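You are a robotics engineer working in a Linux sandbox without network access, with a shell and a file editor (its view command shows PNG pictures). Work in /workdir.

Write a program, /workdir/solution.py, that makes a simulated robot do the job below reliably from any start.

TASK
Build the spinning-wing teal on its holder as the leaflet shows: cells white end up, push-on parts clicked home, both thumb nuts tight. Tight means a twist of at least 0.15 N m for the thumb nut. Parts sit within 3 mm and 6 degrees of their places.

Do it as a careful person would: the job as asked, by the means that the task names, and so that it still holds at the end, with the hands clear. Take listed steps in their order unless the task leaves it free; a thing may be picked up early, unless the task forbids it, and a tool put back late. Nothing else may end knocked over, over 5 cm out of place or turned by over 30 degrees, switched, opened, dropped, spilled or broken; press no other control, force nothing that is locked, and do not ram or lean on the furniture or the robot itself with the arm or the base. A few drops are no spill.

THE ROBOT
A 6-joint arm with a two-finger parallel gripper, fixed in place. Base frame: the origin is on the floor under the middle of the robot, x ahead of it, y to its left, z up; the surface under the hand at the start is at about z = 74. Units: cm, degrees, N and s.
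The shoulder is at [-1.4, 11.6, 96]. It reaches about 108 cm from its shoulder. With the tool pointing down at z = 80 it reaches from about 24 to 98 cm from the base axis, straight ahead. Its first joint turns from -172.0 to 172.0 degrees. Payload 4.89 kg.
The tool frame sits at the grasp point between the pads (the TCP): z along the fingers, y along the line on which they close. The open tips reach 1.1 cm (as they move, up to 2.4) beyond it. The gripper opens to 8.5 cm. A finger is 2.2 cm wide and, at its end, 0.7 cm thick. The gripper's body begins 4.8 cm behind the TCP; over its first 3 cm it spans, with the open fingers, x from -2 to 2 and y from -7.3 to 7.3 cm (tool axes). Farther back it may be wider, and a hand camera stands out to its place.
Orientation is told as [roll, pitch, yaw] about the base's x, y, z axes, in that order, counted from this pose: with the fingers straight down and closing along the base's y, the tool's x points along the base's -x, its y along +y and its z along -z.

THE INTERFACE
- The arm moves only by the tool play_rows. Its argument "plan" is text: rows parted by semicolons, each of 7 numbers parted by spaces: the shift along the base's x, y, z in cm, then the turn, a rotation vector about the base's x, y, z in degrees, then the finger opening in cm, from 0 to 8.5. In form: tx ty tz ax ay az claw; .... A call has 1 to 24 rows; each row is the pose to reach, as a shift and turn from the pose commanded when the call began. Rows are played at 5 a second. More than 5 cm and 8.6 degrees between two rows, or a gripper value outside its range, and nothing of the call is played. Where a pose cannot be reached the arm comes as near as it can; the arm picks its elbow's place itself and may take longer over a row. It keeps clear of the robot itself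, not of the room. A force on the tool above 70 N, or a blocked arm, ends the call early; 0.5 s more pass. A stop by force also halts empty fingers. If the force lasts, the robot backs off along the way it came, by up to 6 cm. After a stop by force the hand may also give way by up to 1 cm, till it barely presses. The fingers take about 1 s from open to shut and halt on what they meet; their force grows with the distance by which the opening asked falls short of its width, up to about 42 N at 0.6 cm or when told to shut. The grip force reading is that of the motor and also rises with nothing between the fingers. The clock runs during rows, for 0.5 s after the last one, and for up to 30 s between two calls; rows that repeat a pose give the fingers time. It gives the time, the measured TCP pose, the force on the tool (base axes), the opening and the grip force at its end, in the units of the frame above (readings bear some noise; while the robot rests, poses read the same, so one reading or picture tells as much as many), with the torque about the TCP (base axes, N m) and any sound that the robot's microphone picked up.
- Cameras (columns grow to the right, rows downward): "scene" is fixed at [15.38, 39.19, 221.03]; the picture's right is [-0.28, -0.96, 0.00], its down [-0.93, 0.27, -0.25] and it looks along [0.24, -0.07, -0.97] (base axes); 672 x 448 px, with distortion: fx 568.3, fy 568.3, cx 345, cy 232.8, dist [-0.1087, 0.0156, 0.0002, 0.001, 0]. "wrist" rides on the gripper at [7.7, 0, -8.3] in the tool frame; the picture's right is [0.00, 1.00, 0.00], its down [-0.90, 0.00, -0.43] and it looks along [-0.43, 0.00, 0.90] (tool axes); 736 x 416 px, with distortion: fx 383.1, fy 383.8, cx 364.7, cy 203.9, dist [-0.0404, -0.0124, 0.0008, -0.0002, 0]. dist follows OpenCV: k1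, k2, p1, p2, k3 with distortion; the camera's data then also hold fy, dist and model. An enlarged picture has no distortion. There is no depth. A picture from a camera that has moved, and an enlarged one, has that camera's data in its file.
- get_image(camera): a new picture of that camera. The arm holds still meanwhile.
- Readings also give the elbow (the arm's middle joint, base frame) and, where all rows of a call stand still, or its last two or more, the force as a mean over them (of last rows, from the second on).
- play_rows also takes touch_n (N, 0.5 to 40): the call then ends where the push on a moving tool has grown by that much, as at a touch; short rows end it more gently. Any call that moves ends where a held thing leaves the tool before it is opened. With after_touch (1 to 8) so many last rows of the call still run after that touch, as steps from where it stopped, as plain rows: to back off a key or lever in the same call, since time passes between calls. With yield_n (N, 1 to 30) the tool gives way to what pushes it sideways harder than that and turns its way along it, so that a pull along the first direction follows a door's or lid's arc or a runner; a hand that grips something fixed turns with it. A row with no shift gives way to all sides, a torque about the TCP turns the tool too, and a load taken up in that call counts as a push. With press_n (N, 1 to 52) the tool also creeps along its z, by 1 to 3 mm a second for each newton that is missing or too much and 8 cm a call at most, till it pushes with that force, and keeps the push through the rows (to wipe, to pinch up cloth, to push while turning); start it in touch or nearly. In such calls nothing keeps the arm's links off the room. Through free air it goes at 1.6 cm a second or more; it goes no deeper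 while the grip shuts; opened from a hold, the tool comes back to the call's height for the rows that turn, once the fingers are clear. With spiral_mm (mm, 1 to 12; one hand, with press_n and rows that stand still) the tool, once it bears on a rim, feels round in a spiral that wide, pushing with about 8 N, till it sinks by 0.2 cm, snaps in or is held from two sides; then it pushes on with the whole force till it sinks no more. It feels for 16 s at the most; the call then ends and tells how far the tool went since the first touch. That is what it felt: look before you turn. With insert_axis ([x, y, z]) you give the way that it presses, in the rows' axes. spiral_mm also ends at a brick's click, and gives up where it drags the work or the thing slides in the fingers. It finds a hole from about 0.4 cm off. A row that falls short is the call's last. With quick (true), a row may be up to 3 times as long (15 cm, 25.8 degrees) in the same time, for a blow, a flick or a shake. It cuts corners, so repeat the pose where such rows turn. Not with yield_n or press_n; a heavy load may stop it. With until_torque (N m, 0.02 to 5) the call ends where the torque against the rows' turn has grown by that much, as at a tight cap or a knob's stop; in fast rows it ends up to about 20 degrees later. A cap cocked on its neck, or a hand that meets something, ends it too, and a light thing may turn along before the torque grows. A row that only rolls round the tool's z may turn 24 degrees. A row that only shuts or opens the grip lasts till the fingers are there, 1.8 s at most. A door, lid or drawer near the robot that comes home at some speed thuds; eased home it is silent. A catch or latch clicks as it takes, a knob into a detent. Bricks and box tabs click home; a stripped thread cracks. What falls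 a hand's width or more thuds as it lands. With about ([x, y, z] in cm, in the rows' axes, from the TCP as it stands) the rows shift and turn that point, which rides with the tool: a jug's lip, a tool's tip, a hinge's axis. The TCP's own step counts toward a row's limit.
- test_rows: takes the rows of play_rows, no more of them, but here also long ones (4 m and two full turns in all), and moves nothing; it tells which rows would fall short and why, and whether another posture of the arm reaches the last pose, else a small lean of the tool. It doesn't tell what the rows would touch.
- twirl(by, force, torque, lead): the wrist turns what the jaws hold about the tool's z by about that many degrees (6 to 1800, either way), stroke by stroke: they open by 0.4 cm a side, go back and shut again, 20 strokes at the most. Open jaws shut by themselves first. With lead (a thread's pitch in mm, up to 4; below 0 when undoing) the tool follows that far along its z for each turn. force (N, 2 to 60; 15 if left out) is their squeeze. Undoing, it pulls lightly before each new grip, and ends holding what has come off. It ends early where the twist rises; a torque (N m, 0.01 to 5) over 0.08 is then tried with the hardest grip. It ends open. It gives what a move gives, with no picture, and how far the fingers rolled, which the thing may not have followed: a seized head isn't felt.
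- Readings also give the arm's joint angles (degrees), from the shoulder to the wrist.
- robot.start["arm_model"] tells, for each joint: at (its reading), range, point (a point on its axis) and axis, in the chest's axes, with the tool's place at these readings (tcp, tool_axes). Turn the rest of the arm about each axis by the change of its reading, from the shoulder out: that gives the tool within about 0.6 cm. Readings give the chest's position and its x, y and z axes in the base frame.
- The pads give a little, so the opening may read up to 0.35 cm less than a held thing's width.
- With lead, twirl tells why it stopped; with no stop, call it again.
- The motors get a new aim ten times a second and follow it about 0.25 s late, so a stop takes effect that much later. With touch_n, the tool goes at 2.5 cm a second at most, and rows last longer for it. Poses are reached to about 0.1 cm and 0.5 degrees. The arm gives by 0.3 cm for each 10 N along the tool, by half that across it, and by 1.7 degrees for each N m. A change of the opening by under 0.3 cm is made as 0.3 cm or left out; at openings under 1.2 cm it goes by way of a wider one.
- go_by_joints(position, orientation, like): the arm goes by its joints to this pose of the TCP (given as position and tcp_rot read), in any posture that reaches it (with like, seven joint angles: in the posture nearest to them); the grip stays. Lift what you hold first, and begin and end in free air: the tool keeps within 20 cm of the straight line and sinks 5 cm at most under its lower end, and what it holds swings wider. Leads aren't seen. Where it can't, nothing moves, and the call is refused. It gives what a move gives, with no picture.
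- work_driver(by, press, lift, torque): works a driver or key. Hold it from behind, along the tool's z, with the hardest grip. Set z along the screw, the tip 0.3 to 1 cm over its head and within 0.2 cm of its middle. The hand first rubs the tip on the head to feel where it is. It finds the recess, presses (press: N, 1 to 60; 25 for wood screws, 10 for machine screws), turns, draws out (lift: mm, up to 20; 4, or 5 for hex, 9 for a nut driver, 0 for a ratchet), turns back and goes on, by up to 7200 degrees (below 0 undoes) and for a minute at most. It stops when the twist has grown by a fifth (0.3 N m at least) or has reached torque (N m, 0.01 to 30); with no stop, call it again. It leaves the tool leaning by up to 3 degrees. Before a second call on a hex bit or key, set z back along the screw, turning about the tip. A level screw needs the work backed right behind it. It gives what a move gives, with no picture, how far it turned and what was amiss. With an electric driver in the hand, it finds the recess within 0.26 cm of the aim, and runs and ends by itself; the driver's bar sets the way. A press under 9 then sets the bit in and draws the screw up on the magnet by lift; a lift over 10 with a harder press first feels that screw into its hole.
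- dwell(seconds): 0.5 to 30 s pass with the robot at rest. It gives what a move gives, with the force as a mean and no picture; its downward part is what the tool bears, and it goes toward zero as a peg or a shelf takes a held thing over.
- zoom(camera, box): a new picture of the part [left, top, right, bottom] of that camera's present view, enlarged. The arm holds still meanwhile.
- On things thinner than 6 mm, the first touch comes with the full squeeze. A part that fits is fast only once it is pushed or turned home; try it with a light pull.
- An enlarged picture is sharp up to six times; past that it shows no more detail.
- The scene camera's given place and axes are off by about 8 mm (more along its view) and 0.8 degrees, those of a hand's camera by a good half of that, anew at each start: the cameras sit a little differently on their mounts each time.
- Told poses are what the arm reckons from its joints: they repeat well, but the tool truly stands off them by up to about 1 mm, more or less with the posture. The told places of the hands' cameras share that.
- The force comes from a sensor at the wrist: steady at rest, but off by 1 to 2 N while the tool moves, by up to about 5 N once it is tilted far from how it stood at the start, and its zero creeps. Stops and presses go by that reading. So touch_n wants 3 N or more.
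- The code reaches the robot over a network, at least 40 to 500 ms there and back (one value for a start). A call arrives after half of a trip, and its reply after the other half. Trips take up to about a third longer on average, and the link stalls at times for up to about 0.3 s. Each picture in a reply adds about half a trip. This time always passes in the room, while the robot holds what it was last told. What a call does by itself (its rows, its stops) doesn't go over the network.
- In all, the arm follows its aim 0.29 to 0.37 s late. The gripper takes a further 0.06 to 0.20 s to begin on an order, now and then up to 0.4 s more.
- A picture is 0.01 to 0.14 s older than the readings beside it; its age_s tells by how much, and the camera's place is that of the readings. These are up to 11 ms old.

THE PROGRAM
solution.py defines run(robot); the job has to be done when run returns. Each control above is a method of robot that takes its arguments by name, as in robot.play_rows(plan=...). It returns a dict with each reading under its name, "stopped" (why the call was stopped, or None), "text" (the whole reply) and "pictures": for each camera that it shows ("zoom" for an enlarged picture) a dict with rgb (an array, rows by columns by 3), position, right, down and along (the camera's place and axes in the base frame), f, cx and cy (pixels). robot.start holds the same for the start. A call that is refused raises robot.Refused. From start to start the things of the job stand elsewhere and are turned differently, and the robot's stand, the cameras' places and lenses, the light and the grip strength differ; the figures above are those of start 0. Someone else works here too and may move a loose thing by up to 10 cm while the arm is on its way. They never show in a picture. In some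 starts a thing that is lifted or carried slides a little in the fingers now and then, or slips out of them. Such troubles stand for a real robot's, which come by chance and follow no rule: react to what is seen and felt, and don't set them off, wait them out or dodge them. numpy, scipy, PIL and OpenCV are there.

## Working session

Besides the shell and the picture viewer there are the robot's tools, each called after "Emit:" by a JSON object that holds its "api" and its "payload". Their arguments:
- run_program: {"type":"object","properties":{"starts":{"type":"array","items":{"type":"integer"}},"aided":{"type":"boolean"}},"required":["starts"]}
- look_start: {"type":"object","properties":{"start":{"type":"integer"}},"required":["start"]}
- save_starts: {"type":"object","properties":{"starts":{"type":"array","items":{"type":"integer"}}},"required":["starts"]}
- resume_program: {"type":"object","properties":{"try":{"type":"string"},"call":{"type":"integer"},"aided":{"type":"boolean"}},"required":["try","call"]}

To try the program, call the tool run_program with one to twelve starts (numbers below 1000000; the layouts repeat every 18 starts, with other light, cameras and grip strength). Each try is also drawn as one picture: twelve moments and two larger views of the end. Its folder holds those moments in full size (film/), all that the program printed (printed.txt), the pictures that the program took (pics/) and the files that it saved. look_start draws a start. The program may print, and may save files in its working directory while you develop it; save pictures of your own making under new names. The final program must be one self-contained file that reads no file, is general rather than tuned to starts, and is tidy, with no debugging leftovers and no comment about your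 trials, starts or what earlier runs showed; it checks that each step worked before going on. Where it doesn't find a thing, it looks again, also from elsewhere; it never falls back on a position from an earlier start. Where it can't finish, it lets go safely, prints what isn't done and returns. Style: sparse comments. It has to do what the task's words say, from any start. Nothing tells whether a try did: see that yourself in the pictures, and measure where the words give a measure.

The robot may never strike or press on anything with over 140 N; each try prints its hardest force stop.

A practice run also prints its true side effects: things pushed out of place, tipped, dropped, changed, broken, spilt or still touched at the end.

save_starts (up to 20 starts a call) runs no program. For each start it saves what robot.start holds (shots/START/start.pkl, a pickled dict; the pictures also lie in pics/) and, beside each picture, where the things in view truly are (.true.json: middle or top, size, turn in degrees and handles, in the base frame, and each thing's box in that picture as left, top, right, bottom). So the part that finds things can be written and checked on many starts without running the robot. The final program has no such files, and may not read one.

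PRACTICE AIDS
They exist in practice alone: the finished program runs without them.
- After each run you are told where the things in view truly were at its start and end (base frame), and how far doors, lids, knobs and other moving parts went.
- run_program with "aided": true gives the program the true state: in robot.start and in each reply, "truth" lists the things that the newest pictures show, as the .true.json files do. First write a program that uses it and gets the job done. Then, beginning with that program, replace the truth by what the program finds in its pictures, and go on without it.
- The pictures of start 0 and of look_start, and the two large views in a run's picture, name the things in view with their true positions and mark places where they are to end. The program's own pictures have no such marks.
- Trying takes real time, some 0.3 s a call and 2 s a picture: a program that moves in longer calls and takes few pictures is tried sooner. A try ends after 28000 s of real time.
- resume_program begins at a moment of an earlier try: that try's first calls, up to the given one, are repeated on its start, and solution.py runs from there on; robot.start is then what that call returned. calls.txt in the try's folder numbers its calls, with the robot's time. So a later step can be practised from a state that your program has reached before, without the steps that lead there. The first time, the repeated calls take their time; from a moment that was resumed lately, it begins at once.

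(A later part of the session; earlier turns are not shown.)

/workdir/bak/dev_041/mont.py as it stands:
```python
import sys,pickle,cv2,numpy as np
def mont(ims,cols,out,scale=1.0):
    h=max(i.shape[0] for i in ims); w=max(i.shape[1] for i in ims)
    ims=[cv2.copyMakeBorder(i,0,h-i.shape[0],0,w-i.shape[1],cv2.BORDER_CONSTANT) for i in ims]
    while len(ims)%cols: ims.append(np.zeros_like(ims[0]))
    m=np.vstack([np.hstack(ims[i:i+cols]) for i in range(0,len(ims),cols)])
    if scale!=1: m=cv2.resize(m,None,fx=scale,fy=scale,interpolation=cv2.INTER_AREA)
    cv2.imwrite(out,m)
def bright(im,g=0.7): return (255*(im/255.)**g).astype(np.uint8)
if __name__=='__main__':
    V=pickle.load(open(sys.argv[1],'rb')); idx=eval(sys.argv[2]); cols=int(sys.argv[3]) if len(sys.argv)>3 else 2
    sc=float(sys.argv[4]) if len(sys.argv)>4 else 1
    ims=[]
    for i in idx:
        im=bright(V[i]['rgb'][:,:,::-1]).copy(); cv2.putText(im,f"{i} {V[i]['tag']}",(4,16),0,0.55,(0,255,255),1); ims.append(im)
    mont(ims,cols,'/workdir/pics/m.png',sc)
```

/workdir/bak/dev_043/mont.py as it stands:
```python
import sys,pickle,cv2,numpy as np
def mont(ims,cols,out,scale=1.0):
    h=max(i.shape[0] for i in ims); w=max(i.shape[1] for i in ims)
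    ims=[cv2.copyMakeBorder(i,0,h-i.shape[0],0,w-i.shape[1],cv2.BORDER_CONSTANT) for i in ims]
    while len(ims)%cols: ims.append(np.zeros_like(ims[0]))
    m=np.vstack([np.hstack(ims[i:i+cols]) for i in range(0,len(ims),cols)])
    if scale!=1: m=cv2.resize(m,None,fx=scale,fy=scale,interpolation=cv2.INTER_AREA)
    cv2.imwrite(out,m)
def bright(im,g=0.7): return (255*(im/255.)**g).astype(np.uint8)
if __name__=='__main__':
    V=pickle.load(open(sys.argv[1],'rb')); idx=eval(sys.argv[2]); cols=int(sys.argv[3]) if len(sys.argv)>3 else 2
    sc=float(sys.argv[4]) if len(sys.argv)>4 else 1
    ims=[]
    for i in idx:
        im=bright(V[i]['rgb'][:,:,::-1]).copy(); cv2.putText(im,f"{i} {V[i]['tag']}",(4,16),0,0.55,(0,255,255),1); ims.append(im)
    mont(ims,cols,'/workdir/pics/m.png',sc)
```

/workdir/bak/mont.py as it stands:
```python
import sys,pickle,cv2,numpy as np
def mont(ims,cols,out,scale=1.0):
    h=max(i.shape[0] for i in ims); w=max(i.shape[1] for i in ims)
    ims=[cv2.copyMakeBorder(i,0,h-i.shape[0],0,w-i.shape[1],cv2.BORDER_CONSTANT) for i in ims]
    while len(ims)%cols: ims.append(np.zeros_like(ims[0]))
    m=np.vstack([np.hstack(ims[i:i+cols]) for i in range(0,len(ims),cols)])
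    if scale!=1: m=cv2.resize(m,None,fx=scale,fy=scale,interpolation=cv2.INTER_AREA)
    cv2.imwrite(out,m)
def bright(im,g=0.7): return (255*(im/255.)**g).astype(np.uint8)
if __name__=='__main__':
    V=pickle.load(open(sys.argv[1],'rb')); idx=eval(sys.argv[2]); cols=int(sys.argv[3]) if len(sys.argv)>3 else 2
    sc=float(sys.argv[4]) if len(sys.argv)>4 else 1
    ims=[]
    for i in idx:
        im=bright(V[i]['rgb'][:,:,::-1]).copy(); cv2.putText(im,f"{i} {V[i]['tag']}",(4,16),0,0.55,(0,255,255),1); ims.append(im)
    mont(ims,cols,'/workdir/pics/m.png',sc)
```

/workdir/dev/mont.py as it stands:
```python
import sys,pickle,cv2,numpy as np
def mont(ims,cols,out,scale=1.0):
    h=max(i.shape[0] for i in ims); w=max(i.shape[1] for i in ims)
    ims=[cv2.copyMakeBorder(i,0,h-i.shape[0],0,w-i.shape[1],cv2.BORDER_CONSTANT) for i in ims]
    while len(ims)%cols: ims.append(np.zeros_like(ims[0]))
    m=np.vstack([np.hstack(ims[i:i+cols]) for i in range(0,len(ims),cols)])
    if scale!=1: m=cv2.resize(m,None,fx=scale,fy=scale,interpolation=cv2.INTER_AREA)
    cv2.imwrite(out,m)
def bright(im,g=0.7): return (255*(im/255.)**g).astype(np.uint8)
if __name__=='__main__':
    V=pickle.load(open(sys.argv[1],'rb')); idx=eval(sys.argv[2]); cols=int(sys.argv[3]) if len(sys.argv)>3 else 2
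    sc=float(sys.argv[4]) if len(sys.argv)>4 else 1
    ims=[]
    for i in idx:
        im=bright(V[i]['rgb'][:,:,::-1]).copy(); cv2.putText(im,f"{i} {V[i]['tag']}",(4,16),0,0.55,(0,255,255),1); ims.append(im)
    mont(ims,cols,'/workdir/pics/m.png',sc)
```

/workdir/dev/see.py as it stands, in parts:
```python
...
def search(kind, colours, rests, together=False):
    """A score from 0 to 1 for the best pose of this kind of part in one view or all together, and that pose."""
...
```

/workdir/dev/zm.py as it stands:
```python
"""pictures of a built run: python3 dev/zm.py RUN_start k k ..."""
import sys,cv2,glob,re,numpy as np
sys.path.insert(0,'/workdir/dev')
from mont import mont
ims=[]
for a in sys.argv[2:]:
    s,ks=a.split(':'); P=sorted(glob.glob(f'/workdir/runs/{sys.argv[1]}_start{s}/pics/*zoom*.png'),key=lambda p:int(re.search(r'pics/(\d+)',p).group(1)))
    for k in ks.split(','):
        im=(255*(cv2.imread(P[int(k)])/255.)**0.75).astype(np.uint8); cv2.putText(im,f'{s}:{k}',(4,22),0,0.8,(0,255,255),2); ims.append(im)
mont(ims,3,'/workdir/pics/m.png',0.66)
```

Emit:
{"api": "run_program", "payload": {"starts": [159,164,5046,5057,5014,5009,5038,5006,5053,5034,5018,5030]}}

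```text
start 159: the program ran to its end; ended at 1067 s after 478 calls; force stops 0; side effects: none; picture: runs/048_start159/film.png
truly, at the start (base frame, cm): battery cell middle [33.2, 39.6, 75.6], turned -34.0 degrees; battery cell middle [46.7, 55.7, 75.6], turned -124.0 degrees; teal tail middle [65.6, 1.7, 74.4], turned 122.0 degrees; back shell middle [52.2, 43.4, 77.2], turned -178.0 degrees; belly shell middle [39.3, 21.5, 78.5], turned 61.0 degrees; wing motor middle [55.8, 0.1, 76.2], turned -167.0 degrees; battery bridge middle [63.9, 56.3, 74.5], turned -21.0 degrees; remote receiver middle [66.0, 20.1, 74.6], turned 145.0 degrees; thumb nut middle [40.7, 54.7, 74.7], turned 37.0 degrees; thumb nut middle [41.1, 60.8, 74.7], turned 34.0 degrees; teal head middle [63.8, 28.5, 75.7], turned 28.0 degrees; decoy wing middle [39.6, -17.8, 76.0], turned 0.0 degrees; decoy wing middle [50.4, -17.9, 76.0], turned -2.0 degrees
truly, at the end (base frame, cm): teal tail middle [62.0, 14.0, 81.5], turned 180.0 degrees; back shell middle [49.9, 14.1, 85.2], turned -180.0 degrees; belly shell middle [49.6, 14.0, 82.5], turned -180.0 degrees; thumb nut middle [59.6, 14.0, 85.2], turned -38.0 degrees; thumb nut middle [43.0, 14.0, 86.4], turned -35.0 degrees; teal head middle [37.0, 13.9, 86.4], turned -179.0 degrees; decoy wing middle [48.2, 0.0, 82.0], turned 0.0 degrees; decoy wing middle [48.3, 28.1, 82.0], turned 180.0 degrees; leaflet middle [81.7, 14.0, 87.3], turned -90.0 degrees
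The teal is built.

start 164: the program ran to its end; ended at 1275 s after 562 calls; force stops 0; side effects: none; picture: runs/048_start164/film.png
truly, at the start (base frame, cm): battery cell middle [41.1, 25.7, 75.6], turned 40.0 degrees; battery cell middle [52.9, 81.3, 75.6], turned -151.0 degrees; teal tail middle [71.2, -0.3, 74.4], turned 175.0 degrees; back shell middle [62.7, 60.0, 77.2], turned 169.0 degrees; belly shell middle [59.3, 41.4, 78.5], turned -14.0 degrees; wing motor middle [66.2, 20.7, 76.2], turned -75.0 degrees; battery bridge middle [42.4, 62.4, 74.5], turned -55.0 degrees; remote receiver middle [66.3, 12.2, 74.6], turned -45.0 degrees; thumb nut middle [63.4, 71.8, 74.7], turned 171.0 degrees; thumb nut middle [66.7, 76.7, 74.7], turned 2.0 degrees; teal head middle [79.5, 21.4, 75.7], turned 91.0 degrees; decoy wing middle [49.1, -2.8, 76.0], turned 1.0 degrees; decoy wing middle [59.2, -2.4, 76.0], turned -3.0 degrees
truly, at the end (base frame, cm): teal tail middle [72.0, 29.0, 81.5], turned 179.0 degrees; back shell middle [59.9, 29.0, 85.2], turned -180.0 degrees; belly shell middle [59.6, 29.0, 82.5], turned 180.0 degrees; thumb nut middle [53.0, 29.0, 86.4], turned 97.0 degrees; thumb nut middle [69.6, 29.0, 85.2], turned -64.0 degrees; teal head middle [47.1, 28.9, 86.4], turned 180.0 degrees; decoy wing middle [58.2, 43.1, 82.0], turned -180.0 degrees; decoy wing middle [58.2, 14.9, 82.0], turned 0.0 degrees; leaflet middle [93.6, 29.6, 87.3], turned -90.0 degrees
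The teal is built.

start 5046: the program ran to its end; ended at 1003 s after 489 calls; force stops 0; side effects: none; picture: runs/048_start5046/film.png
truly, at the start (base frame, cm): battery cell middle [57.6, 14.0, 75.6], turned 23.0 degrees; battery cell middle [60.2, 56.2, 75.6], turned -78.0 degrees; teal tail middle [50.8, 13.2, 74.4], turned 113.0 degrees; back shell middle [68.7, 42.1, 77.2], turned -180.0 degrees; belly shell middle [56.1, 25.5, 78.5], turned 179.0 degrees; wing motor middle [60.3, 0.2, 76.2], turned -117.0 degrees; battery bridge middle [52.0, 53.4, 74.5], turned 17.0 degrees; remote receiver middle [45.8, -8.5, 74.6], turned 125.0 degrees; thumb nut middle [76.3, 51.5, 74.7], turned 112.0 degrees; thumb nut middle [45.3, 42.6, 74.7], turned 28.0 degrees; teal head middle [75.5, 7.7, 75.7], turned -142.0 degrees; decoy wing middle [54.3, -24.0, 76.0], turned 0.0 degrees; decoy wing middle [65.3, -24.0, 76.0], turned 0.0 degrees
truly, at the end (base frame, cm): teal tail middle [77.0, 8.9, 81.5], turned -180.0 degrees; back shell middle [64.9, 9.0, 85.2], turned 180.0 degrees; belly shell middle [64.6, 9.0, 82.5], turned 180.0 degrees; thumb nut middle [74.6, 9.0, 85.2], turned 50.0 degrees; thumb nut middle [58.0, 9.0, 86.4], turned -27.0 degrees; teal head middle [52.1, 9.0, 86.4], turned 180.0 degrees; decoy wing middle [63.3, 23.1, 82.0], turned 180.0 degrees; decoy wing middle [63.1, -5.1, 82.0], turned 0.0 degrees; leaflet middle [92.3, 12.5, 87.3], turned -89.0 degrees
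The teal is built.

start 5057: the program ran to its end; ended at 1123 s after 502 calls; force stops 0; side effects: none; picture: runs/048_start5057/film.png
truly, at the start (base frame, cm): battery cell middle [38.3, 38.3, 75.6], turned -21.0 degrees; battery cell middle [42.3, 55.3, 75.6], turned -100.0 degrees; teal tail middle [49.8, 8.4, 74.4], turned 34.0 degrees; back shell middle [54.7, 60.7, 77.2], turned 81.0 degrees; belly shell middle [62.8, 34.9, 78.5], turned -12.0 degrees; wing motor middle [44.0, 0.5, 76.2], turned -92.0 degrees; battery bridge middle [41.1, 64.7, 74.5], turned 112.0 degrees; remote receiver middle [60.7, 10.5, 74.6], turned 36.0 degrees; thumb nut middle [41.9, 46.7, 74.7], turned -40.0 degrees; thumb nut middle [82.0, 57.6, 74.7], turned -130.0 degrees; teal head middle [68.9, 9.5, 75.7], turned -82.0 degrees; decoy wing middle [49.3, -14.0, 76.0], turned 0.0 degrees; decoy wing middle [60.5, -13.0, 76.0], turned -6.0 degrees
truly, at the end (base frame, cm): teal tail middle [72.0, 19.0, 81.5], turned -179.0 degrees; back shell middle [59.8, 19.1, 85.2], turned 180.0 degrees; belly shell middle [59.6, 19.0, 82.5], turned 180.0 degrees; thumb nut middle [53.0, 19.1, 86.4], turned -112.0 degrees; thumb nut middle [69.6, 19.0, 85.2], turned 170.0 degrees; teal head middle [47.0, 19.1, 86.4], turned 180.0 degrees; decoy wing middle [58.2, 33.1, 82.0], turned 180.0 degrees; decoy wing middle [58.2, 5.0, 82.0], turned 0.0 degrees; leaflet middle [90.7, 11.7, 87.3], turned -93.0 degrees
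The teal is built.

start 5014: the program ran to its end; ended at 1089 s after 521 calls; force stops 0; side effects: none; picture: runs/048_start5014/film.png
truly, at the start (base frame, cm): battery cell middle [64.1, 19.0, 75.6], turned -6.0 degrees; battery cell middle [63.5, 63.3, 75.6], turned -88.0 degrees; teal tail middle [68.7, -20.0, 74.4], turned 179.0 degrees; back shell middle [57.1, 45.8, 77.2], turned -2.0 degrees; belly shell middle [55.3, 31.6, 78.5], turned 176.0 degrees; wing motor middle [49.0, 5.0, 76.2], turned -66.0 degrees; battery bridge middle [38.3, 57.3, 74.5], turned -5.0 degrees; remote receiver middle [36.1, 24.8, 74.6], turned 126.0 degrees; thumb nut middle [37.8, 48.0, 74.7], turned 147.0 degrees; thumb nut middle [34.0, 66.7, 74.7], turned -69.0 degrees; teal head middle [71.3, 14.4, 75.7], turned -172.0 degrees; decoy wing middle [44.9, -17.5, 76.0], turned 5.0 degrees; decoy wing middle [55.3, -19.0, 76.0], turned 0.0 degrees
truly, at the end (base frame, cm): teal tail middle [67.0, 14.0, 81.5], turned 180.0 degrees; back shell middle [54.9, 13.9, 85.2], turned 180.0 degrees; belly shell middle [54.6, 14.0, 82.5], turned 180.0 degrees; thumb nut middle [48.0, 14.0, 86.4], turned 152.0 degrees; thumb nut middle [64.6, 14.0, 85.2], turned -159.0 degrees; teal head middle [42.0, 13.9, 86.4], turned 180.0 degrees; decoy wing middle [53.1, -0.1, 82.0], turned 0.0 degrees; decoy wing middle [53.3, 28.1, 82.0], turned 180.0 degrees; leaflet middle [87.0, 10.8, 87.3], turned -90.0 degrees
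The teal is built.

start 5009: the program ran to its end; ended at 936 s after 481 calls; force stops 0; side effects: none; picture: runs/048_start5009/film.png
truly, at the start (base frame, cm): battery cell middle [34.8, 35.2, 75.6], turned -59.0 degrees; battery cell middle [38.3, 69.4, 75.6], turned -41.0 degrees; teal tail middle [37.1, 4.5, 74.4], turned -15.0 degrees; back shell middle [62.6, 52.0, 77.2], turned -168.0 degrees; belly shell middle [54.5, 27.9, 78.5], turned -175.0 degrees; wing motor middle [47.9, 2.8, 76.2], turned -64.0 degrees; battery bridge middle [39.3, 62.4, 74.5], turned -178.0 degrees; remote receiver middle [34.8, -11.6, 74.6], turned -143.0 degrees; thumb nut middle [48.4, 67.6, 74.7], turned -62.0 degrees; thumb nut middle [70.5, 67.3, 74.7], turned 75.0 degrees; teal head middle [69.1, 8.1, 75.7], turned 124.0 degrees; decoy wing middle [44.3, -14.0, 76.0], turned 0.0 degrees; decoy wing middle [53.8, -14.5, 76.0], turned -1.0 degrees
truly, at the end (base frame, cm): teal tail middle [67.0, 19.0, 81.5], turned -179.0 degrees; back shell middle [54.9, 18.9, 85.2], turned 180.0 degrees; belly shell middle [54.6, 19.0, 82.5], turned 180.0 degrees; thumb nut middle [64.6, 19.0, 85.2], turned -136.0 degrees; thumb nut middle [48.0, 19.0, 86.4], turned 12.0 degrees; teal head middle [42.0, 18.9, 86.4], turned 180.0 degrees; decoy wing middle [53.1, 4.9, 82.0], turned 0.0 degrees; decoy wing middle [53.3, 33.1, 82.0], turned 180.0 degrees; leaflet middle [87.5, 16.7, 87.3], turned -92.0 degrees
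The teal is built.

start 5038: the program ran to its end; ended at 1151 s after 523 calls; force stops 0; side effects: none; picture: runs/048_start5038/film.png
truly, at the start (base frame, cm): battery cell middle [32.5, 46.6, 75.6], turned 71.0 degrees; battery cell middle [33.3, 53.6, 75.6], turned -173.0 degrees; teal tail middle [60.7, 10.1, 74.4], turned 83.0 degrees; back shell middle [52.7, 53.6, 77.2], turned -180.0 degrees; belly shell middle [57.4, 39.8, 78.5], turned 180.0 degrees; wing motor middle [35.3, 37.1, 76.2], turned 98.0 degrees; battery bridge middle [29.7, 67.8, 74.5], turned 157.0 degrees; remote receiver middle [66.2, -0.3, 74.6], turned -178.0 degrees; thumb nut middle [30.2, 60.3, 74.7], turned -158.0 degrees; thumb nut middle [60.7, 68.8, 74.7], turned 147.0 degrees; teal head middle [67.6, 27.7, 75.7], turned -178.0 degrees; decoy wing middle [39.3, -9.0, 76.0], turned 0.0 degrees; decoy wing middle [49.8, -9.4, 76.0], turned 0.0 degrees; leaflet middle [83.0, 29.1, 87.3], turned -89.0 degrees
truly, at the end (base frame, cm): teal tail middle [62.0, 24.0, 81.5], turned 179.0 degrees; back shell middle [49.9, 24.0, 85.2], turned -180.0 degrees; belly shell middle [49.6, 24.0, 82.5], turned -180.0 degrees; thumb nut middle [43.0, 24.0, 86.4], turned 117.0 degrees; thumb nut middle [59.6, 24.0, 85.2], turned 67.0 degrees; teal head middle [37.1, 23.9, 86.4], turned -180.0 degrees; decoy wing middle [48.2, 10.0, 82.0], turned 0.0 degrees; decoy wing middle [48.2, 38.1, 82.0], turned -180.0 degrees; leaflet middle [83.0, 29.1, 87.3], turned -89.0 degrees
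The teal is built.

start 5006: the program ran to its end; ended at 1219 s after 531 calls; force stops 0; side effects: none; picture: runs/048_start5006/film.png
truly, at the start (base frame, cm): battery cell middle [41.1, 25.7, 75.6], turned 40.0 degrees; battery cell middle [52.9, 81.3, 75.6], turned -151.0 degrees; teal tail middle [71.2, -0.3, 74.4], turned 175.0 degrees; back shell middle [62.7, 60.0, 77.2], turned 169.0 degrees; belly shell middle [59.3, 41.4, 78.5], turned -14.0 degrees; wing motor middle [66.2, 20.7, 76.2], turned -75.0 degrees; battery bridge middle [42.4, 62.4, 74.5], turned -55.0 degrees; remote receiver middle [66.3, 12.2, 74.6], turned -45.0 degrees; thumb nut middle [63.4, 71.8, 74.7], turned 171.0 degrees; thumb nut middle [66.7, 76.7, 74.7], turned 2.0 degrees; teal head middle [79.5, 21.4, 75.7], turned 91.0 degrees; decoy wing middle [49.1, -2.8, 76.0], turned 1.0 degrees; decoy wing middle [59.2, -2.4, 76.0], turned -3.0 degrees
truly, at the end (base frame, cm): teal tail middle [72.0, 29.0, 81.5], turned 180.0 degrees; back shell middle [59.8, 29.0, 85.2], turned 180.0 degrees; belly shell middle [59.6, 29.0, 82.5], turned -180.0 degrees; thumb nut middle [53.0, 29.0, 86.4], turned 101.0 degrees; thumb nut middle [69.6, 29.0, 85.2], turned -67.0 degrees; teal head middle [47.0, 29.0, 86.4], turned -180.0 degrees; decoy wing middle [58.2, 43.1, 82.0], turned 180.0 degrees; decoy wing middle [58.2, 14.9, 82.0], turned 0.0 degrees; leaflet middle [93.6, 29.6, 87.3], turned -90.0 degrees
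The teal is built.

start 5053: the program ran to its end; ended at 1156 s after 509 calls; force stops 0; side effects: none; picture: runs/048_start5053/film.png
truly, at the start (base frame, cm): battery cell middle [33.7, 14.8, 75.6], turned -140.0 degrees; battery cell middle [37.0, 54.6, 75.6], turned 66.0 degrees; teal tail middle [56.9, -7.5, 74.4], turned -17.0 degrees; back shell middle [51.3, 39.0, 77.2], turned -180.0 degrees; belly shell middle [44.1, 25.0, 78.5], turned 7.0 degrees; wing motor middle [42.9, -6.6, 76.2], turned -119.0 degrees; battery bridge middle [48.5, 55.4, 74.5], turned -171.0 degrees; remote receiver middle [31.9, -11.5, 74.6], turned -104.0 degrees; thumb nut middle [70.4, 36.7, 74.7], turned -22.0 degrees; thumb nut middle [43.8, 47.7, 74.7], turned 105.0 degrees; teal head middle [37.9, 7.0, 75.7], turned 56.0 degrees; decoy wing middle [40.0, -21.8, 76.0], turned 2.0 degrees; decoy wing middle [50.3, -24.0, 76.0], turned 0.0 degrees; leaflet middle [74.6, 2.2, 87.3], turned -97.0 degrees
truly, at the end (base frame, cm): teal tail middle [62.0, 9.1, 81.5], turned -180.0 degrees; back shell middle [49.8, 9.1, 85.2], turned -180.0 degrees; belly shell middle [49.6, 9.0, 82.5], turned -180.0 degrees; thumb nut middle [59.6, 9.0, 85.2], turned -61.0 degrees; thumb nut middle [43.0, 9.0, 86.4], turned 38.0 degrees; teal head middle [37.0, 9.0, 86.4], turned 180.0 degrees; decoy wing middle [48.2, -5.1, 82.0], turned 0.0 degrees; decoy wing middle [48.2, 23.1, 82.0], turned 180.0 degrees; leaflet middle [74.6, 2.2, 87.3], turned -97.0 degrees
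The teal is built.

start 5034: the program ran to its end; ended at 1013 s after 474 calls; force stops 0; side effects: none; picture: runs/048_start5034/film.png
truly, at the start (base frame, cm): battery cell middle [35.4, 7.1, 75.6], turned 75.0 degrees; battery cell middle [56.7, 59.4, 75.6], turned -61.0 degrees; teal tail middle [47.2, 2.7, 74.4], turned 91.0 degrees; back shell middle [56.2, 47.2, 77.2], turned 174.0 degrees; belly shell middle [50.6, 30.0, 78.5], turned 180.0 degrees; wing motor middle [45.8, 14.1, 76.2], turned -106.0 degrees; battery bridge middle [35.5, 42.6, 74.5], turned -25.0 degrees; remote receiver middle [57.2, 2.9, 74.6], turned -179.0 degrees; thumb nut middle [38.3, 59.0, 74.7], turned -75.0 degrees; thumb nut middle [66.1, 62.5, 74.7], turned 87.0 degrees; teal head middle [77.3, -15.7, 75.7], turned -166.0 degrees; decoy wing middle [45.6, -19.2, 76.0], turned 4.0 degrees; decoy wing middle [55.3, -19.0, 76.0], turned 0.0 degrees
truly, at the end (base frame, cm): teal tail middle [67.0, 14.0, 81.5], turned 179.0 degrees; back shell middle [54.9, 14.0, 85.2], turned 180.0 degrees; belly shell middle [54.6, 14.0, 82.5], turned -180.0 degrees; thumb nut middle [48.0, 14.0, 86.4], turned -150.0 degrees; thumb nut middle [64.6, 14.0, 85.2], turned 27.0 degrees; teal head middle [42.1, 14.0, 86.4], turned 180.0 degrees; decoy wing middle [53.3, -0.1, 82.0], turned 0.0 degrees; decoy wing middle [53.1, 28.1, 82.0], turned -180.0 degrees; leaflet middle [82.9, 13.3, 87.3], turned -79.0 degrees
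The teal is built.

start 5018: the program ran to its end; ended at 1088 s after 517 calls; force stops 0; side effects: none; picture: runs/048_start5018/film.png
truly, at the start (base frame, cm): battery cell middle [47.3, 49.9, 75.6], turned 158.0 degrees; battery cell middle [41.8, 58.5, 75.6], turned -106.0 degrees; teal tail middle [74.1, 14.6, 74.4], turned 80.0 degrees; back shell middle [65.1, 59.8, 77.2], turned -171.0 degrees; belly shell middle [49.7, 30.7, 78.5], turned 49.0 degrees; wing motor middle [40.2, -0.1, 76.2], turned -8.0 degrees; battery bridge middle [43.9, 64.9, 74.5], turned -76.0 degrees; remote receiver middle [59.3, 10.5, 74.6], turned 54.0 degrees; thumb nut middle [64.6, 73.0, 74.7], turned -49.0 degrees; thumb nut middle [36.0, 59.2, 74.7], turned -20.0 degrees; teal head middle [72.9, 2.3, 75.7], turned -170.0 degrees; decoy wing middle [50.5, -7.4, 76.0], turned 2.0 degrees; decoy wing middle [60.3, -9.0, 76.0], turned 0.0 degrees
truly, at the end (base frame, cm): teal tail middle [72.0, 24.1, 81.5], turned -179.0 degrees; back shell middle [59.9, 24.0, 85.2], turned -180.0 degrees; belly shell middle [59.6, 24.0, 82.5], turned -180.0 degrees; thumb nut middle [69.6, 24.0, 85.2], turned -109.0 degrees; thumb nut middle [53.0, 24.0, 86.4], turned 174.0 degrees; teal head middle [47.1, 23.9, 86.4], turned -180.0 degrees; decoy wing middle [58.3, 9.9, 82.0], turned 0.0 degrees; decoy wing middle [58.1, 38.1, 82.0], turned -180.0 degrees; leaflet middle [92.3, 18.9, 87.3], turned -92.0 degrees
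The teal is built.

start 5030: the program ran to its end; ended at 1013 s after 491 calls; force stops 0; side effects: none; picture: runs/048_start5030/film.png
truly, at the start (base frame, cm): battery cell middle [35.4, 8.5, 75.6], turned 52.0 degrees; battery cell middle [38.2, 62.3, 75.6], turned -15.0 degrees; teal tail middle [65.0, 20.3, 74.4], turned -162.0 degrees; back shell middle [53.4, 49.9, 77.2], turned -178.0 degrees; belly shell middle [47.5, 32.3, 78.5], turned -171.0 degrees; wing motor middle [60.6, 9.6, 76.2], turned -27.0 degrees; battery bridge middle [35.3, 50.6, 74.5], turned 159.0 degrees; remote receiver middle [65.8, 30.9, 74.6], turned 84.0 degrees; thumb nut middle [36.9, 69.0, 74.7], turned 122.0 degrees; thumb nut middle [59.5, 65.6, 74.7], turned 168.0 degrees; teal head middle [60.3, -2.8, 75.7], turned 13.0 degrees; decoy wing middle [39.0, -12.8, 76.0], turned 0.0 degrees; decoy wing middle [49.5, -11.6, 76.0], turned -1.0 degrees; leaflet middle [82.6, 20.6, 87.3], turned -92.0 degrees
truly, at the end (base frame, cm): teal tail middle [62.0, 19.0, 81.5], turned -179.0 degrees; back shell middle [49.8, 18.9, 85.2], turned 180.0 degrees; belly shell middle [49.6, 19.0, 82.5], turned 180.0 degrees; thumb nut middle [59.6, 19.0, 85.2], turned 36.0 degrees; thumb nut middle [43.0, 19.0, 86.4], turned 91.0 degrees; teal head middle [36.9, 19.0, 86.4], turned 179.0 degrees; decoy wing middle [48.1, 4.9, 82.0], turned 0.0 degrees; decoy wing middle [48.3, 33.1, 82.0], turned 180.0 degrees; leaflet middle [82.6, 20.6, 87.3], turned -92.0 degrees
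The teal is built.
```

```bash
cd /workdir; python3 dev/sum.py 048 | cut -c1-330; grep -h ' calib ' runs/048_*/notes.txt | cut -c1-130; for f in runs/048_*/notes.txt; do echo -n "$(grep -h ' clicks ' $f | cut -d' ' -f3-) | "; grep -h ' tight ' $f | python3 -c "
import sys,re
print([max(map(float,re.search(r'\[(.*?)\]',l).group(1).split())) for l in sys.stdin])"; done
```

```text
start159 touch 18 tight 4 | clicks 8 1 0; popx2
start164 touch 16 tight 4 | 68:held wing motor 0.44; 85:~receiver; 123:spiral rece; 215:~back; 231:~back; 531:held right wing 0.47; clicks 7 0 0
start5006 touch 16 tight 4 | clicks 7 0 0
start5009 touch 14 tight 4 | clicks 7 0 0
start5014 touch 17 tight 4 | 148:held receiver 0.49; 230:held back shell 0.43; 246:MISS; clicks 7 0 0
start5018 touch 16 tight 4 | 70:~receiver; 218:MISS; clicks 7 0 0
start5030 touch 18 tight 4 | 25:MISS; 119:spiral rece; clicks 7 0 0
start5034 touch 14 tight 4 | clicks 7 0 0
start5038 touch 16 tight 4 | 47:~motor; 166:MISS; 203:~back; 327:~nut; 509:held left wing 0.46; clicks 7 0 0
start5046 touch 14 tight 4 | clicks 7 0 0
start5053 touch 15 tight 4 | 23:locate head 0.01; 26 STOPPED <26.67 7.07 90.23|-1.6 178.9 -0.1> None; clicks 7 0 0; out of rx1
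start5057 touch 15 tight 4 | 31:MISS; clicks 7 0 0
21 calib [0.85 0.89] <0.41 0.27 -1.07|-0.2 -0.2 0.2> <51.80 13.99 74.03|0.2 0.1 180.0> <0.00 -0.00 0.95|0.0 0.0 -0.0>
21 calib [0.85 0.92] <0.40 0.32 0.28|-0.2 0.2 -0.5> <61.83 29.01 74.02|0.1 0.1 179.9> <0.00 -0.00 -0.03|0.0 0.0 -0.0>
21 calib [0.77 0.81] <0.09 0.18 -0.16|-0.1 0.0 -0.3> <61.86 29.02 74.02|0.1 0.0 179.9> <0.00 -0.00 0.04|0.0 0.0 -0.0>
21 calib [0.69 0.84] <0.35 0.50 -0.30|0.1 0.3 -0.1> <56.83 18.96 73.99|0.1 0.1 179.9> <0.00 0.00 0.02|0.0 0.0 -0.0>
21 calib [0.85 0.86] <-0.26 0.23 -0.15|-0.2 -0.5 -0.3> <56.84 14.00 74.04|0.2 0.2 180.0> <0.00 -0.00 -0.02|0.0 0.0 -0.0>
21 calib [0.86 0.90] <-0.12 0.10 0.69|-0.2 0.3 0.3> <61.74 24.01 74.05|0.1 0.1 180.0> <0.00 -0.00 -0.06|0.0 0.0 -0.0>
21 calib [0.83 0.93] <0.11 -0.23 0.02|0.0 0.7 0.0> <51.79 19.04 74.00|-0.1 -0.2 -180.0> <0.00 0.00 -0.04|0.0 0.0 -0.0>
21 calib [0.85 0.92] <-0.01 0.17 0.04|-0.4 -0.3 0.0> <56.78 13.99 74.00|-0.1 -0.2 -180.0> <0.00 0.00 0.03|0.0 0.0 -0.0>
21 calib [0.87 0.90] <0.25 0.20 0.37|0.1 0.2 0.6> <51.78 24.00 74.04|0.1 0.1 180.0> <0.00 -0.00 -0.04|0.0 0.0 -0.0>
21 calib [0.79 0.86] <-0.26 0.33 -1.08|0.2 0.4 0.1> <66.77 8.98 74.02|0.1 0.1 180.0> <0.00 -0.00 0.56|0.0 0.0 -0.0>
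21 calib [0.89 0.93] <-0.33 0.22 0.54|-0.2 -0.2 0.2> <51.84 9.00 74.06|0.1 0.1 179.9> <0.00 -0.00 -0.01|0.0 0.0 -0.0>
21 calib [0.83 0.91] <0.27 -0.17 0.53|-0.4 0.4 0.1> <61.80 18.93 73.95|0.1 0.2 180.0> <0.00 -0.00 -0.01|0.0 0.0 -0.0>
8 1 0 | [0.24, 0.28, 0.27, 0.29]
7 0 0 | [0.25, 0.27, 0.24, 0.25]
7 0 0 | [0.25, 0.25, 0.23, 0.25]
7 0 0 | [0.33, 0.26, 0.24, 0.26]
7 0 0 | [0.23, 0.23, 0.24, 0.25]
7 0 0 | [0.31, 0.27, 0.24, 0.26]
7 0 0 | [0.28, 0.23, 0.27, 0.24]
7 0 0 | [0.26, 0.24, 0.26, 0.23]
7 0 0 | [0.27, 0.26, 0.23, 0.31]
7 0 0 | [0.26, 0.26, 0.26, 0.33]
7 0 0 | [0.23, 0.26, 0.23, 0.24]
7 0 0 | [0.26, 0.25, 0.23, 0.32]
```

View /workdir/runs/048_start159/film.png

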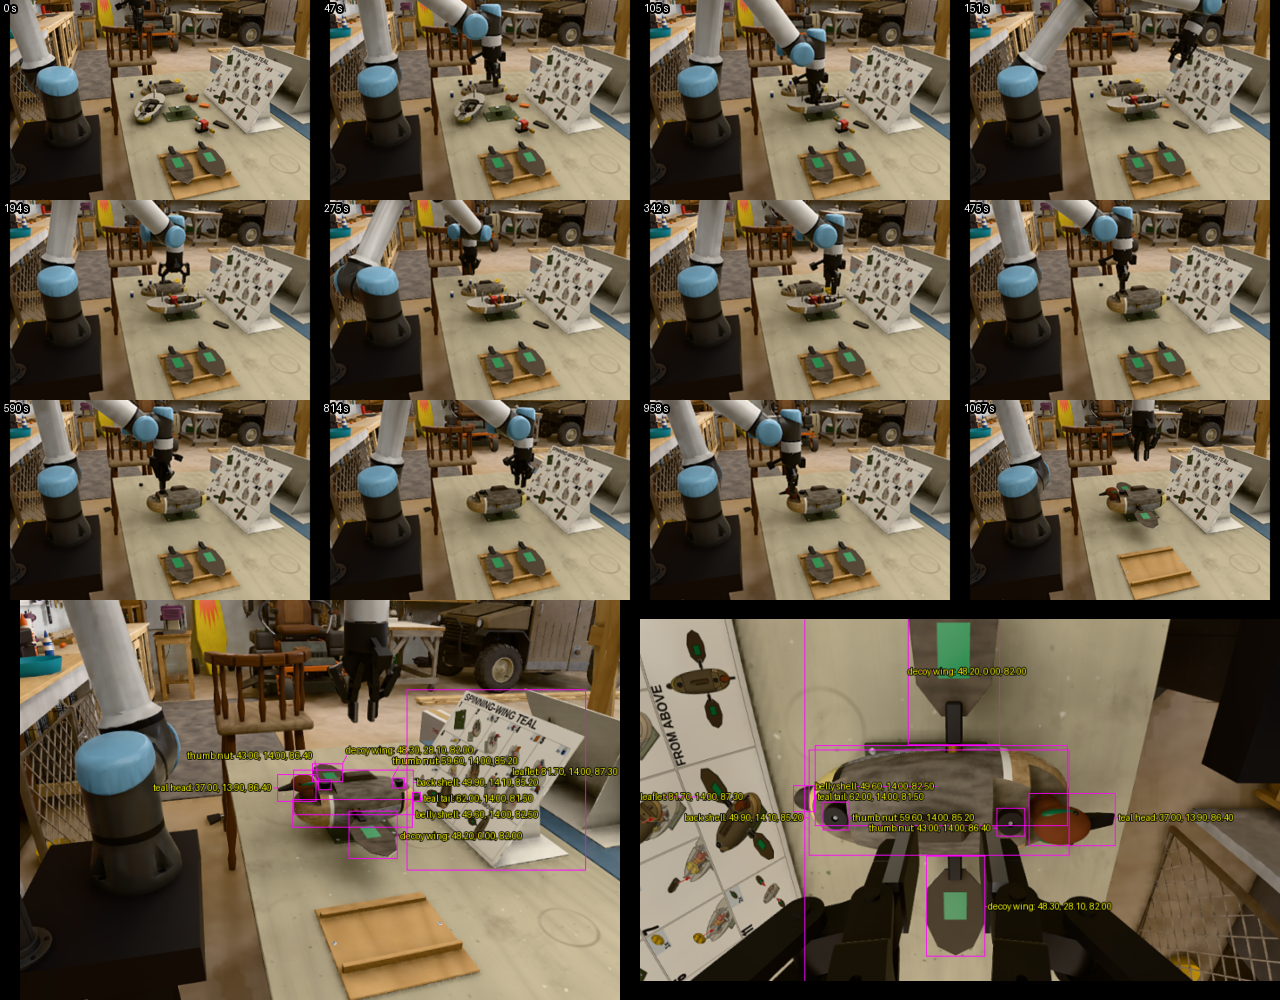

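```bash
cd /workdir && grep -n -E '^2[2-9] |^3[0-2] ' runs/048_start5053/log.txt | cut -c1-260; grep -E '^(2[1-9]|3[0-9]) ' runs/048_start5053/notes.txt | grep -v spot | cut -c1-140; echo; grep -B6 -A8 'pop' runs/048_start159/notes.txt | cut -c1-170; grep -B1 -h 'MISS' runs/048_*/notes.txt | cut -c1-170
```

```text
39:22 play_rows plan=12 rows last -5.03 -5.14 -8.03 9.77 36.46 -33.47 8.49 -> time_s=77.9 position=[42.38, 4.29, 82.92] tcp_rot=[-1.8, 34.6, -35.3] contact_=[1.0, -0.6, 1.4] mean for=[1.5, -0.87, 0.6] ft_torqu=[0.04, 0.06, 0.03] finger_g=8.51 grip_for=0.1
40:23 zoom camera=wrist box=[214, 88, 534, 269] -> 
42:24 play_rows plan=10 rows last -4.33 2.82 14.46 -3.76 -17.07 34.18 8.5 -> time_s=81.3 position=[38.02, 7.07, 97.4] tcp_rot=[0.1, 17.4, -0.2] contact_=[0.6, -0.9, 0.6] mean for=[0.4, -0.71, 0.71] ft_torqu=[0.14, 0.08, -0.04] finger_g=8.51 grip_for=0.0
43:25 zoom camera=wrist box=[0, 0, 736, 416] -> 
45:26 play_rows plan=7 rows last -12.19 -0.15 -7.73 0 -20 0 8.5 -> time_s=84.5 position=[26.67, 7.07, 90.23] tcp_rot=[-0.1, -1.1, 1.0] contact_=[0.3, 0.7, 0.1] ft_torqu=[-0.1, 0.04, 0.01] finger_g=8.51 grip_for=0.1 out of r=row 5 (row 5: the arm would meet the
47:27 play_rows plan=6 rows last 0 0 5 0 -0 -0 8.5 -> time_s=86.6 position=[26.64, 7.06, 95.16] tcp_rot=[-0.2, -1.0, 1.0] contact_=[-0.2, 0.3, -0.3] ft_torqu=[-0.03, -0.03, 0.0] finger_g=8.51 grip_for=0.0
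48:28 play_rows plan=13 rows last 19.78 -21.07 14.09 -0.06 18.6 -1.01 8.5 -> time_s=90.1 position=[46.41, -14.04, 109.29] tcp_rot=[-0.1, 17.3, -0.1] contact_=[0.5, -0.3, 0.4] mean for=[0.38, -0.75, 1.0] ft_torqu=[0.05, 0.09, -0.01] finger_g=8.51 grip_for=0.1
49:29 zoom camera=wrist box=[0, 0, 736, 416] -> 
50:30 play_rows plan=7 rows last 14.69 2 -1.09 0 -12 0 8.5 -> time_s=92.6 position=[61.18, -12.04, 108.2] tcp_rot=[0.3, 5.4, -0.2] contact_=[0.4, 0.2, 0.0] mean for=[1.08, 0.34, 0.1] ft_torqu=[-0.03, 0.05, 0.01] finger_g=8.51 grip_for=0.0
51:31 zoom camera=wrist box=[0, 0, 736, 416] -> 
52:32 play_rows plan=13 rows last -2 32 0 0 -0 0 8.5 -> time_s=96.4 position=[59.11, 19.98, 108.22] tcp_rot=[0.3, 5.4, -0.2] contact_=[0.2, -0.2, 0.2] mean for=[0.26, 0.4, 0.07] ft_torqu=[0.06, 0.02, 0.0] finger_g=8.51 grip_for=0.2
21 calib [0.89 0.93] <-0.33 0.22 0.54|-0.2 -0.2 0.2> <51.84 9.00 74.06|0.1 0.1 179.9> <0.00 -0.00 -0.01|0.0 0.0 -0.0>
21 == CP survey
21 clear head
23 locate head 0.01 <-0.47 0.00 -0.77|0.1 -7.2 -0.2> #1
26 STOPPED <26.67 7.07 90.23|-1.6 178.9 -0.1> None

430 == CP right wing
432 locate right wing 0.92 <-0.05 0.01 -0.04|0.0 0.0 0.1> #65
435 pick right wing 0.00 <-0.03 -0.01 -0.01|0.1 0.4 0.1> [0.50 0.30 1.30]
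436 == CP right wing held
439 held right wing 0.90 <0.05 -0.00 0.07|-0.0 -0.3 -0.0> free 0.90 <0.04 -0.01 0.11|0.1 -0.5 -0.0> #66
439 mark 0.87 <0.04 0.02 0.01|-0.0 0.0 0.0> #67
441 touch <-1.27 0.10 0.12|0.2 0.0 -0.3> 5 [0.90 0.40 -0.50] pop
442 touch <-0.34 0.07 0.02|0.2 0.2 -0.2> 9 [1.00 1.30 -3.10] snap
442 eased <-0.34 0.07 0.02|0.2 0.2 -0.2> [1.00 1.30 -3.10] snap
445 held right wing 0.90 <-0.02 -0.00 -0.03|0.1 0.4 -0.0> free 0.90 <-0.01 -0.00 -0.05|0.0 0.5 -0.0> #68
445 mark 0.92 <-0.02 -0.03 0.00|-0.0 0.0 -0.0> #69
447 touch <-1.19 -0.05 -0.02|-0.1 -0.0 0.1> 5 [0.10 0.70 -0.30] None
448 touch <-0.40 -0.04 -0.07|0.1 0.1 0.3> 9 [3.30 1.60 0.80] None
454 eased <0.01 0.01 -0.05|0.2 -0.0 0.0> [3.60 2.20 0.80] snap
457 placed right wing 0.93 <0.07 0.02 -0.03|0.1 -0.0 -0.3> #70
245 pick front thumb nut -2.40 <0.02 0.01 0.04|-0.3 -0.1 -0.1> [-0.60 -0.50 0.70]
246 MISS front thumb nut <0.02 0.01 0.04|-0.3 -0.1 -0.1> [-0.70 -0.40 0.40] [0.11 -0.09 0.00]
--
217 pick front thumb nut -2.40 <0.02 -0.02 0.03|0.2 0.1 0.2> [0.10 0.80 0.70]
218 MISS front thumb nut <0.02 -0.02 0.03|0.2 0.1 0.2> [-0.10 0.80 0.50] [-0.10 0.03 0.03]
--
23 locate tail 0.97 <0.10 0.09 -0.05|0.0 0.0 0.2> #1
25 MISS tail <-0.01 0.01 -0.49|-0.0 0.1 0.3> [0.20 -0.50 0.40] [0.06 0.02 0.02]
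--
164 locate tail 0.91 <-0.16 -0.05 -0.03|-0.0 0.1 0.4> #39
166 MISS tail <0.05 0.02 -0.52|-0.0 0.2 -0.0> [0.20 -0.70 1.00] [0.09 0.05 0.00]
--
30 pick receiver -2.80 <0.04 0.03 0.01|-0.2 0.1 0.0> [-0.10 1.10 -1.10]
31 MISS receiver <0.04 0.03 0.01|-0.2 0.1 0.0> [0.00 1.20 -0.70] [-0.04 -0.10 -0.06]
```

```bash
cd /workdir && grep -E '^(2[1-9]|3[0-9]|4[0-5]) ' runs/048_start5053/notes.txt | grep -E 'head' | cut -c1-140; sed -n 45p runs/048_start5053/log.txt | cut -c200-600; python3 dev/zm.py 048 5053:10,11,12; grep -l 'out of r' runs/0[34]*/log.txt | wc -l; grep -h 'out of r' runs/0[34]*/log.txt | sed 's/.*position=/pos=/; s/contact.*out of r/ /' | cut -c1-200
```

```text
21 spot head 0.87 <34.56 6.82 75.74|80.3 43.8 42.8>
21 clear head
23 locate head 0.01 <-0.47 0.00 -0.77|0.1 -7.2 -0.2> #1
25 spot head 0.93 <26.10 6.83 75.81|84.6 42.8 40.6>
39 spot head 0.92 <26.09 6.66 75.76|85.0 42.2 42.5>
grip_for=0.1 out of r=row 5 (row 5: the arm would meet the robot's body; short by 1.0 cm and 2.0 degrees)
6
pos=[46.37, 0.93, 82.06] tcp_rot=[-0.4, -54.1, -29.8]  =row 7 (row 7: the arm would meet the robot's body; short by 2.6 cm and 0.0 degrees)
pos=[35.9, 25.48, 87.69] tcp_rot=[31.0, -18.5, -7.3]  =row 17 (row 17: the arm would meet the robot's body; short by 0.8 cm and 4.0 degrees)
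pos=[29.52, 39.55, 80.0] tcp_rot=[0.1, -54.1, 44.8]  =row 12 (row 12: the arm would meet the robot's body; short by 0.7 cm and 0.0 degrees)
pos=[29.54, 39.54, 80.02] tcp_rot=[0.1, -54.1, 44.7]  =row 1 (row 1: the arm would meet the robot's body; short by 0.7 cm and 1.0 degrees)
pos=[29.54, 39.54, 80.02] tcp_rot=[0.1, -54.1, 44.7]  =row 3 (row 3: the arm would meet the robot's body; short by 0.3 cm and 0.0 degrees)
pos=[28.09, 38.14, 81.44] tcp_rot=[0.1, -54.1, 44.7]  =row 3 (row 3: the arm would meet the robot's body; short by 0.6 cm and 0.0 degrees)
pos=[28.98, 3.65, 85.43] tcp_rot=[0.1, -2.2, 0.9]  =row 9 (row 9: the arm would meet the robot's body; short by 0.7 cm and 1.0 degrees)
pos=[23.49, 34.29, 104.79] tcp_rot=[0.6, -2.2, -6.6]  =row 14 (row 14: the arm would meet the robot's body; short by 1.8 cm and 6.0 degrees)
pos=[63.83, 54.1, 108.42] tcp_rot=[-0.8, 13.9, -8.0]  =row 7 (row 7: joint 3 at its end (1 is at the shoulder); short by 0.6 cm and 2.0 degrees)
pos=[63.8, 53.98, 108.8] tcp_rot=[-0.6, 13.9, -8.0]  =row 1 (row 1: joint 3 at its end (1 is at the shoulder); short by 0.6 cm and 0.0 degrees)
pos=[21.65, 35.49, 104.58] tcp_rot=[0.3, -2.5, -4.5]  =row 14 (row 14: the arm would meet the robot's body; short by 1.3 cm and 4.0 degrees)
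pos=[21.85, 35.44, 104.57] tcp_rot=[0.3, -2.4, -3.3]  =row 1 (row 1: the arm would meet the robot's body; short by 0.6 cm and 3.0 degrees)
pos=[21.85, 35.44, 104.57] tcp_rot=[0.3, -2.4, -3.3]  =row 1 (row 1: the arm would meet the robot's body; short by 1.0 cm and 0.0 degrees)
pos=[7.7, 16.57, 134.89] tcp_rot=[2.5, 0.8, -43.3]  =row 23 (row 23: the arm would meet the robot's body; short by 1.5 cm and 2.0 degrees)
pos=[7.72, 16.58, 134.88] tcp_rot=[2.3, 0.9, -43.3]  =row 1 (row 1: the arm would meet the robot's body; short by 1.0 cm and 0.0 degrees)
pos=[26.47, 29.86, 106.46] tcp_rot=[1.8, -1.5, -17.2]  =row 12 (row 12: the arm would meet the robot's body; short by 1.6 cm and 6.0 degrees)
pos=[26.45, 29.86, 106.91] tcp_rot=[1.8, -1.5, -17.2]  =row 1 (row 1: the arm would meet the robot's body; short by 1.6 cm and 0.0 degrees)
pos=[21.7, 0.36, 105.55] tcp_rot=[-0.7, -2.6, 14.6]  =row 22 (row 22: the arm would meet the robot's body; short by 0.3 cm and 1.0 degrees)
pos=[26.67, 7.07, 90.23] tcp_rot=[-0.1, -1.1, 1.0]  =row 5 (row 5: the arm would meet the robot's body; short by 1.0 cm and 2.0 degrees)
```

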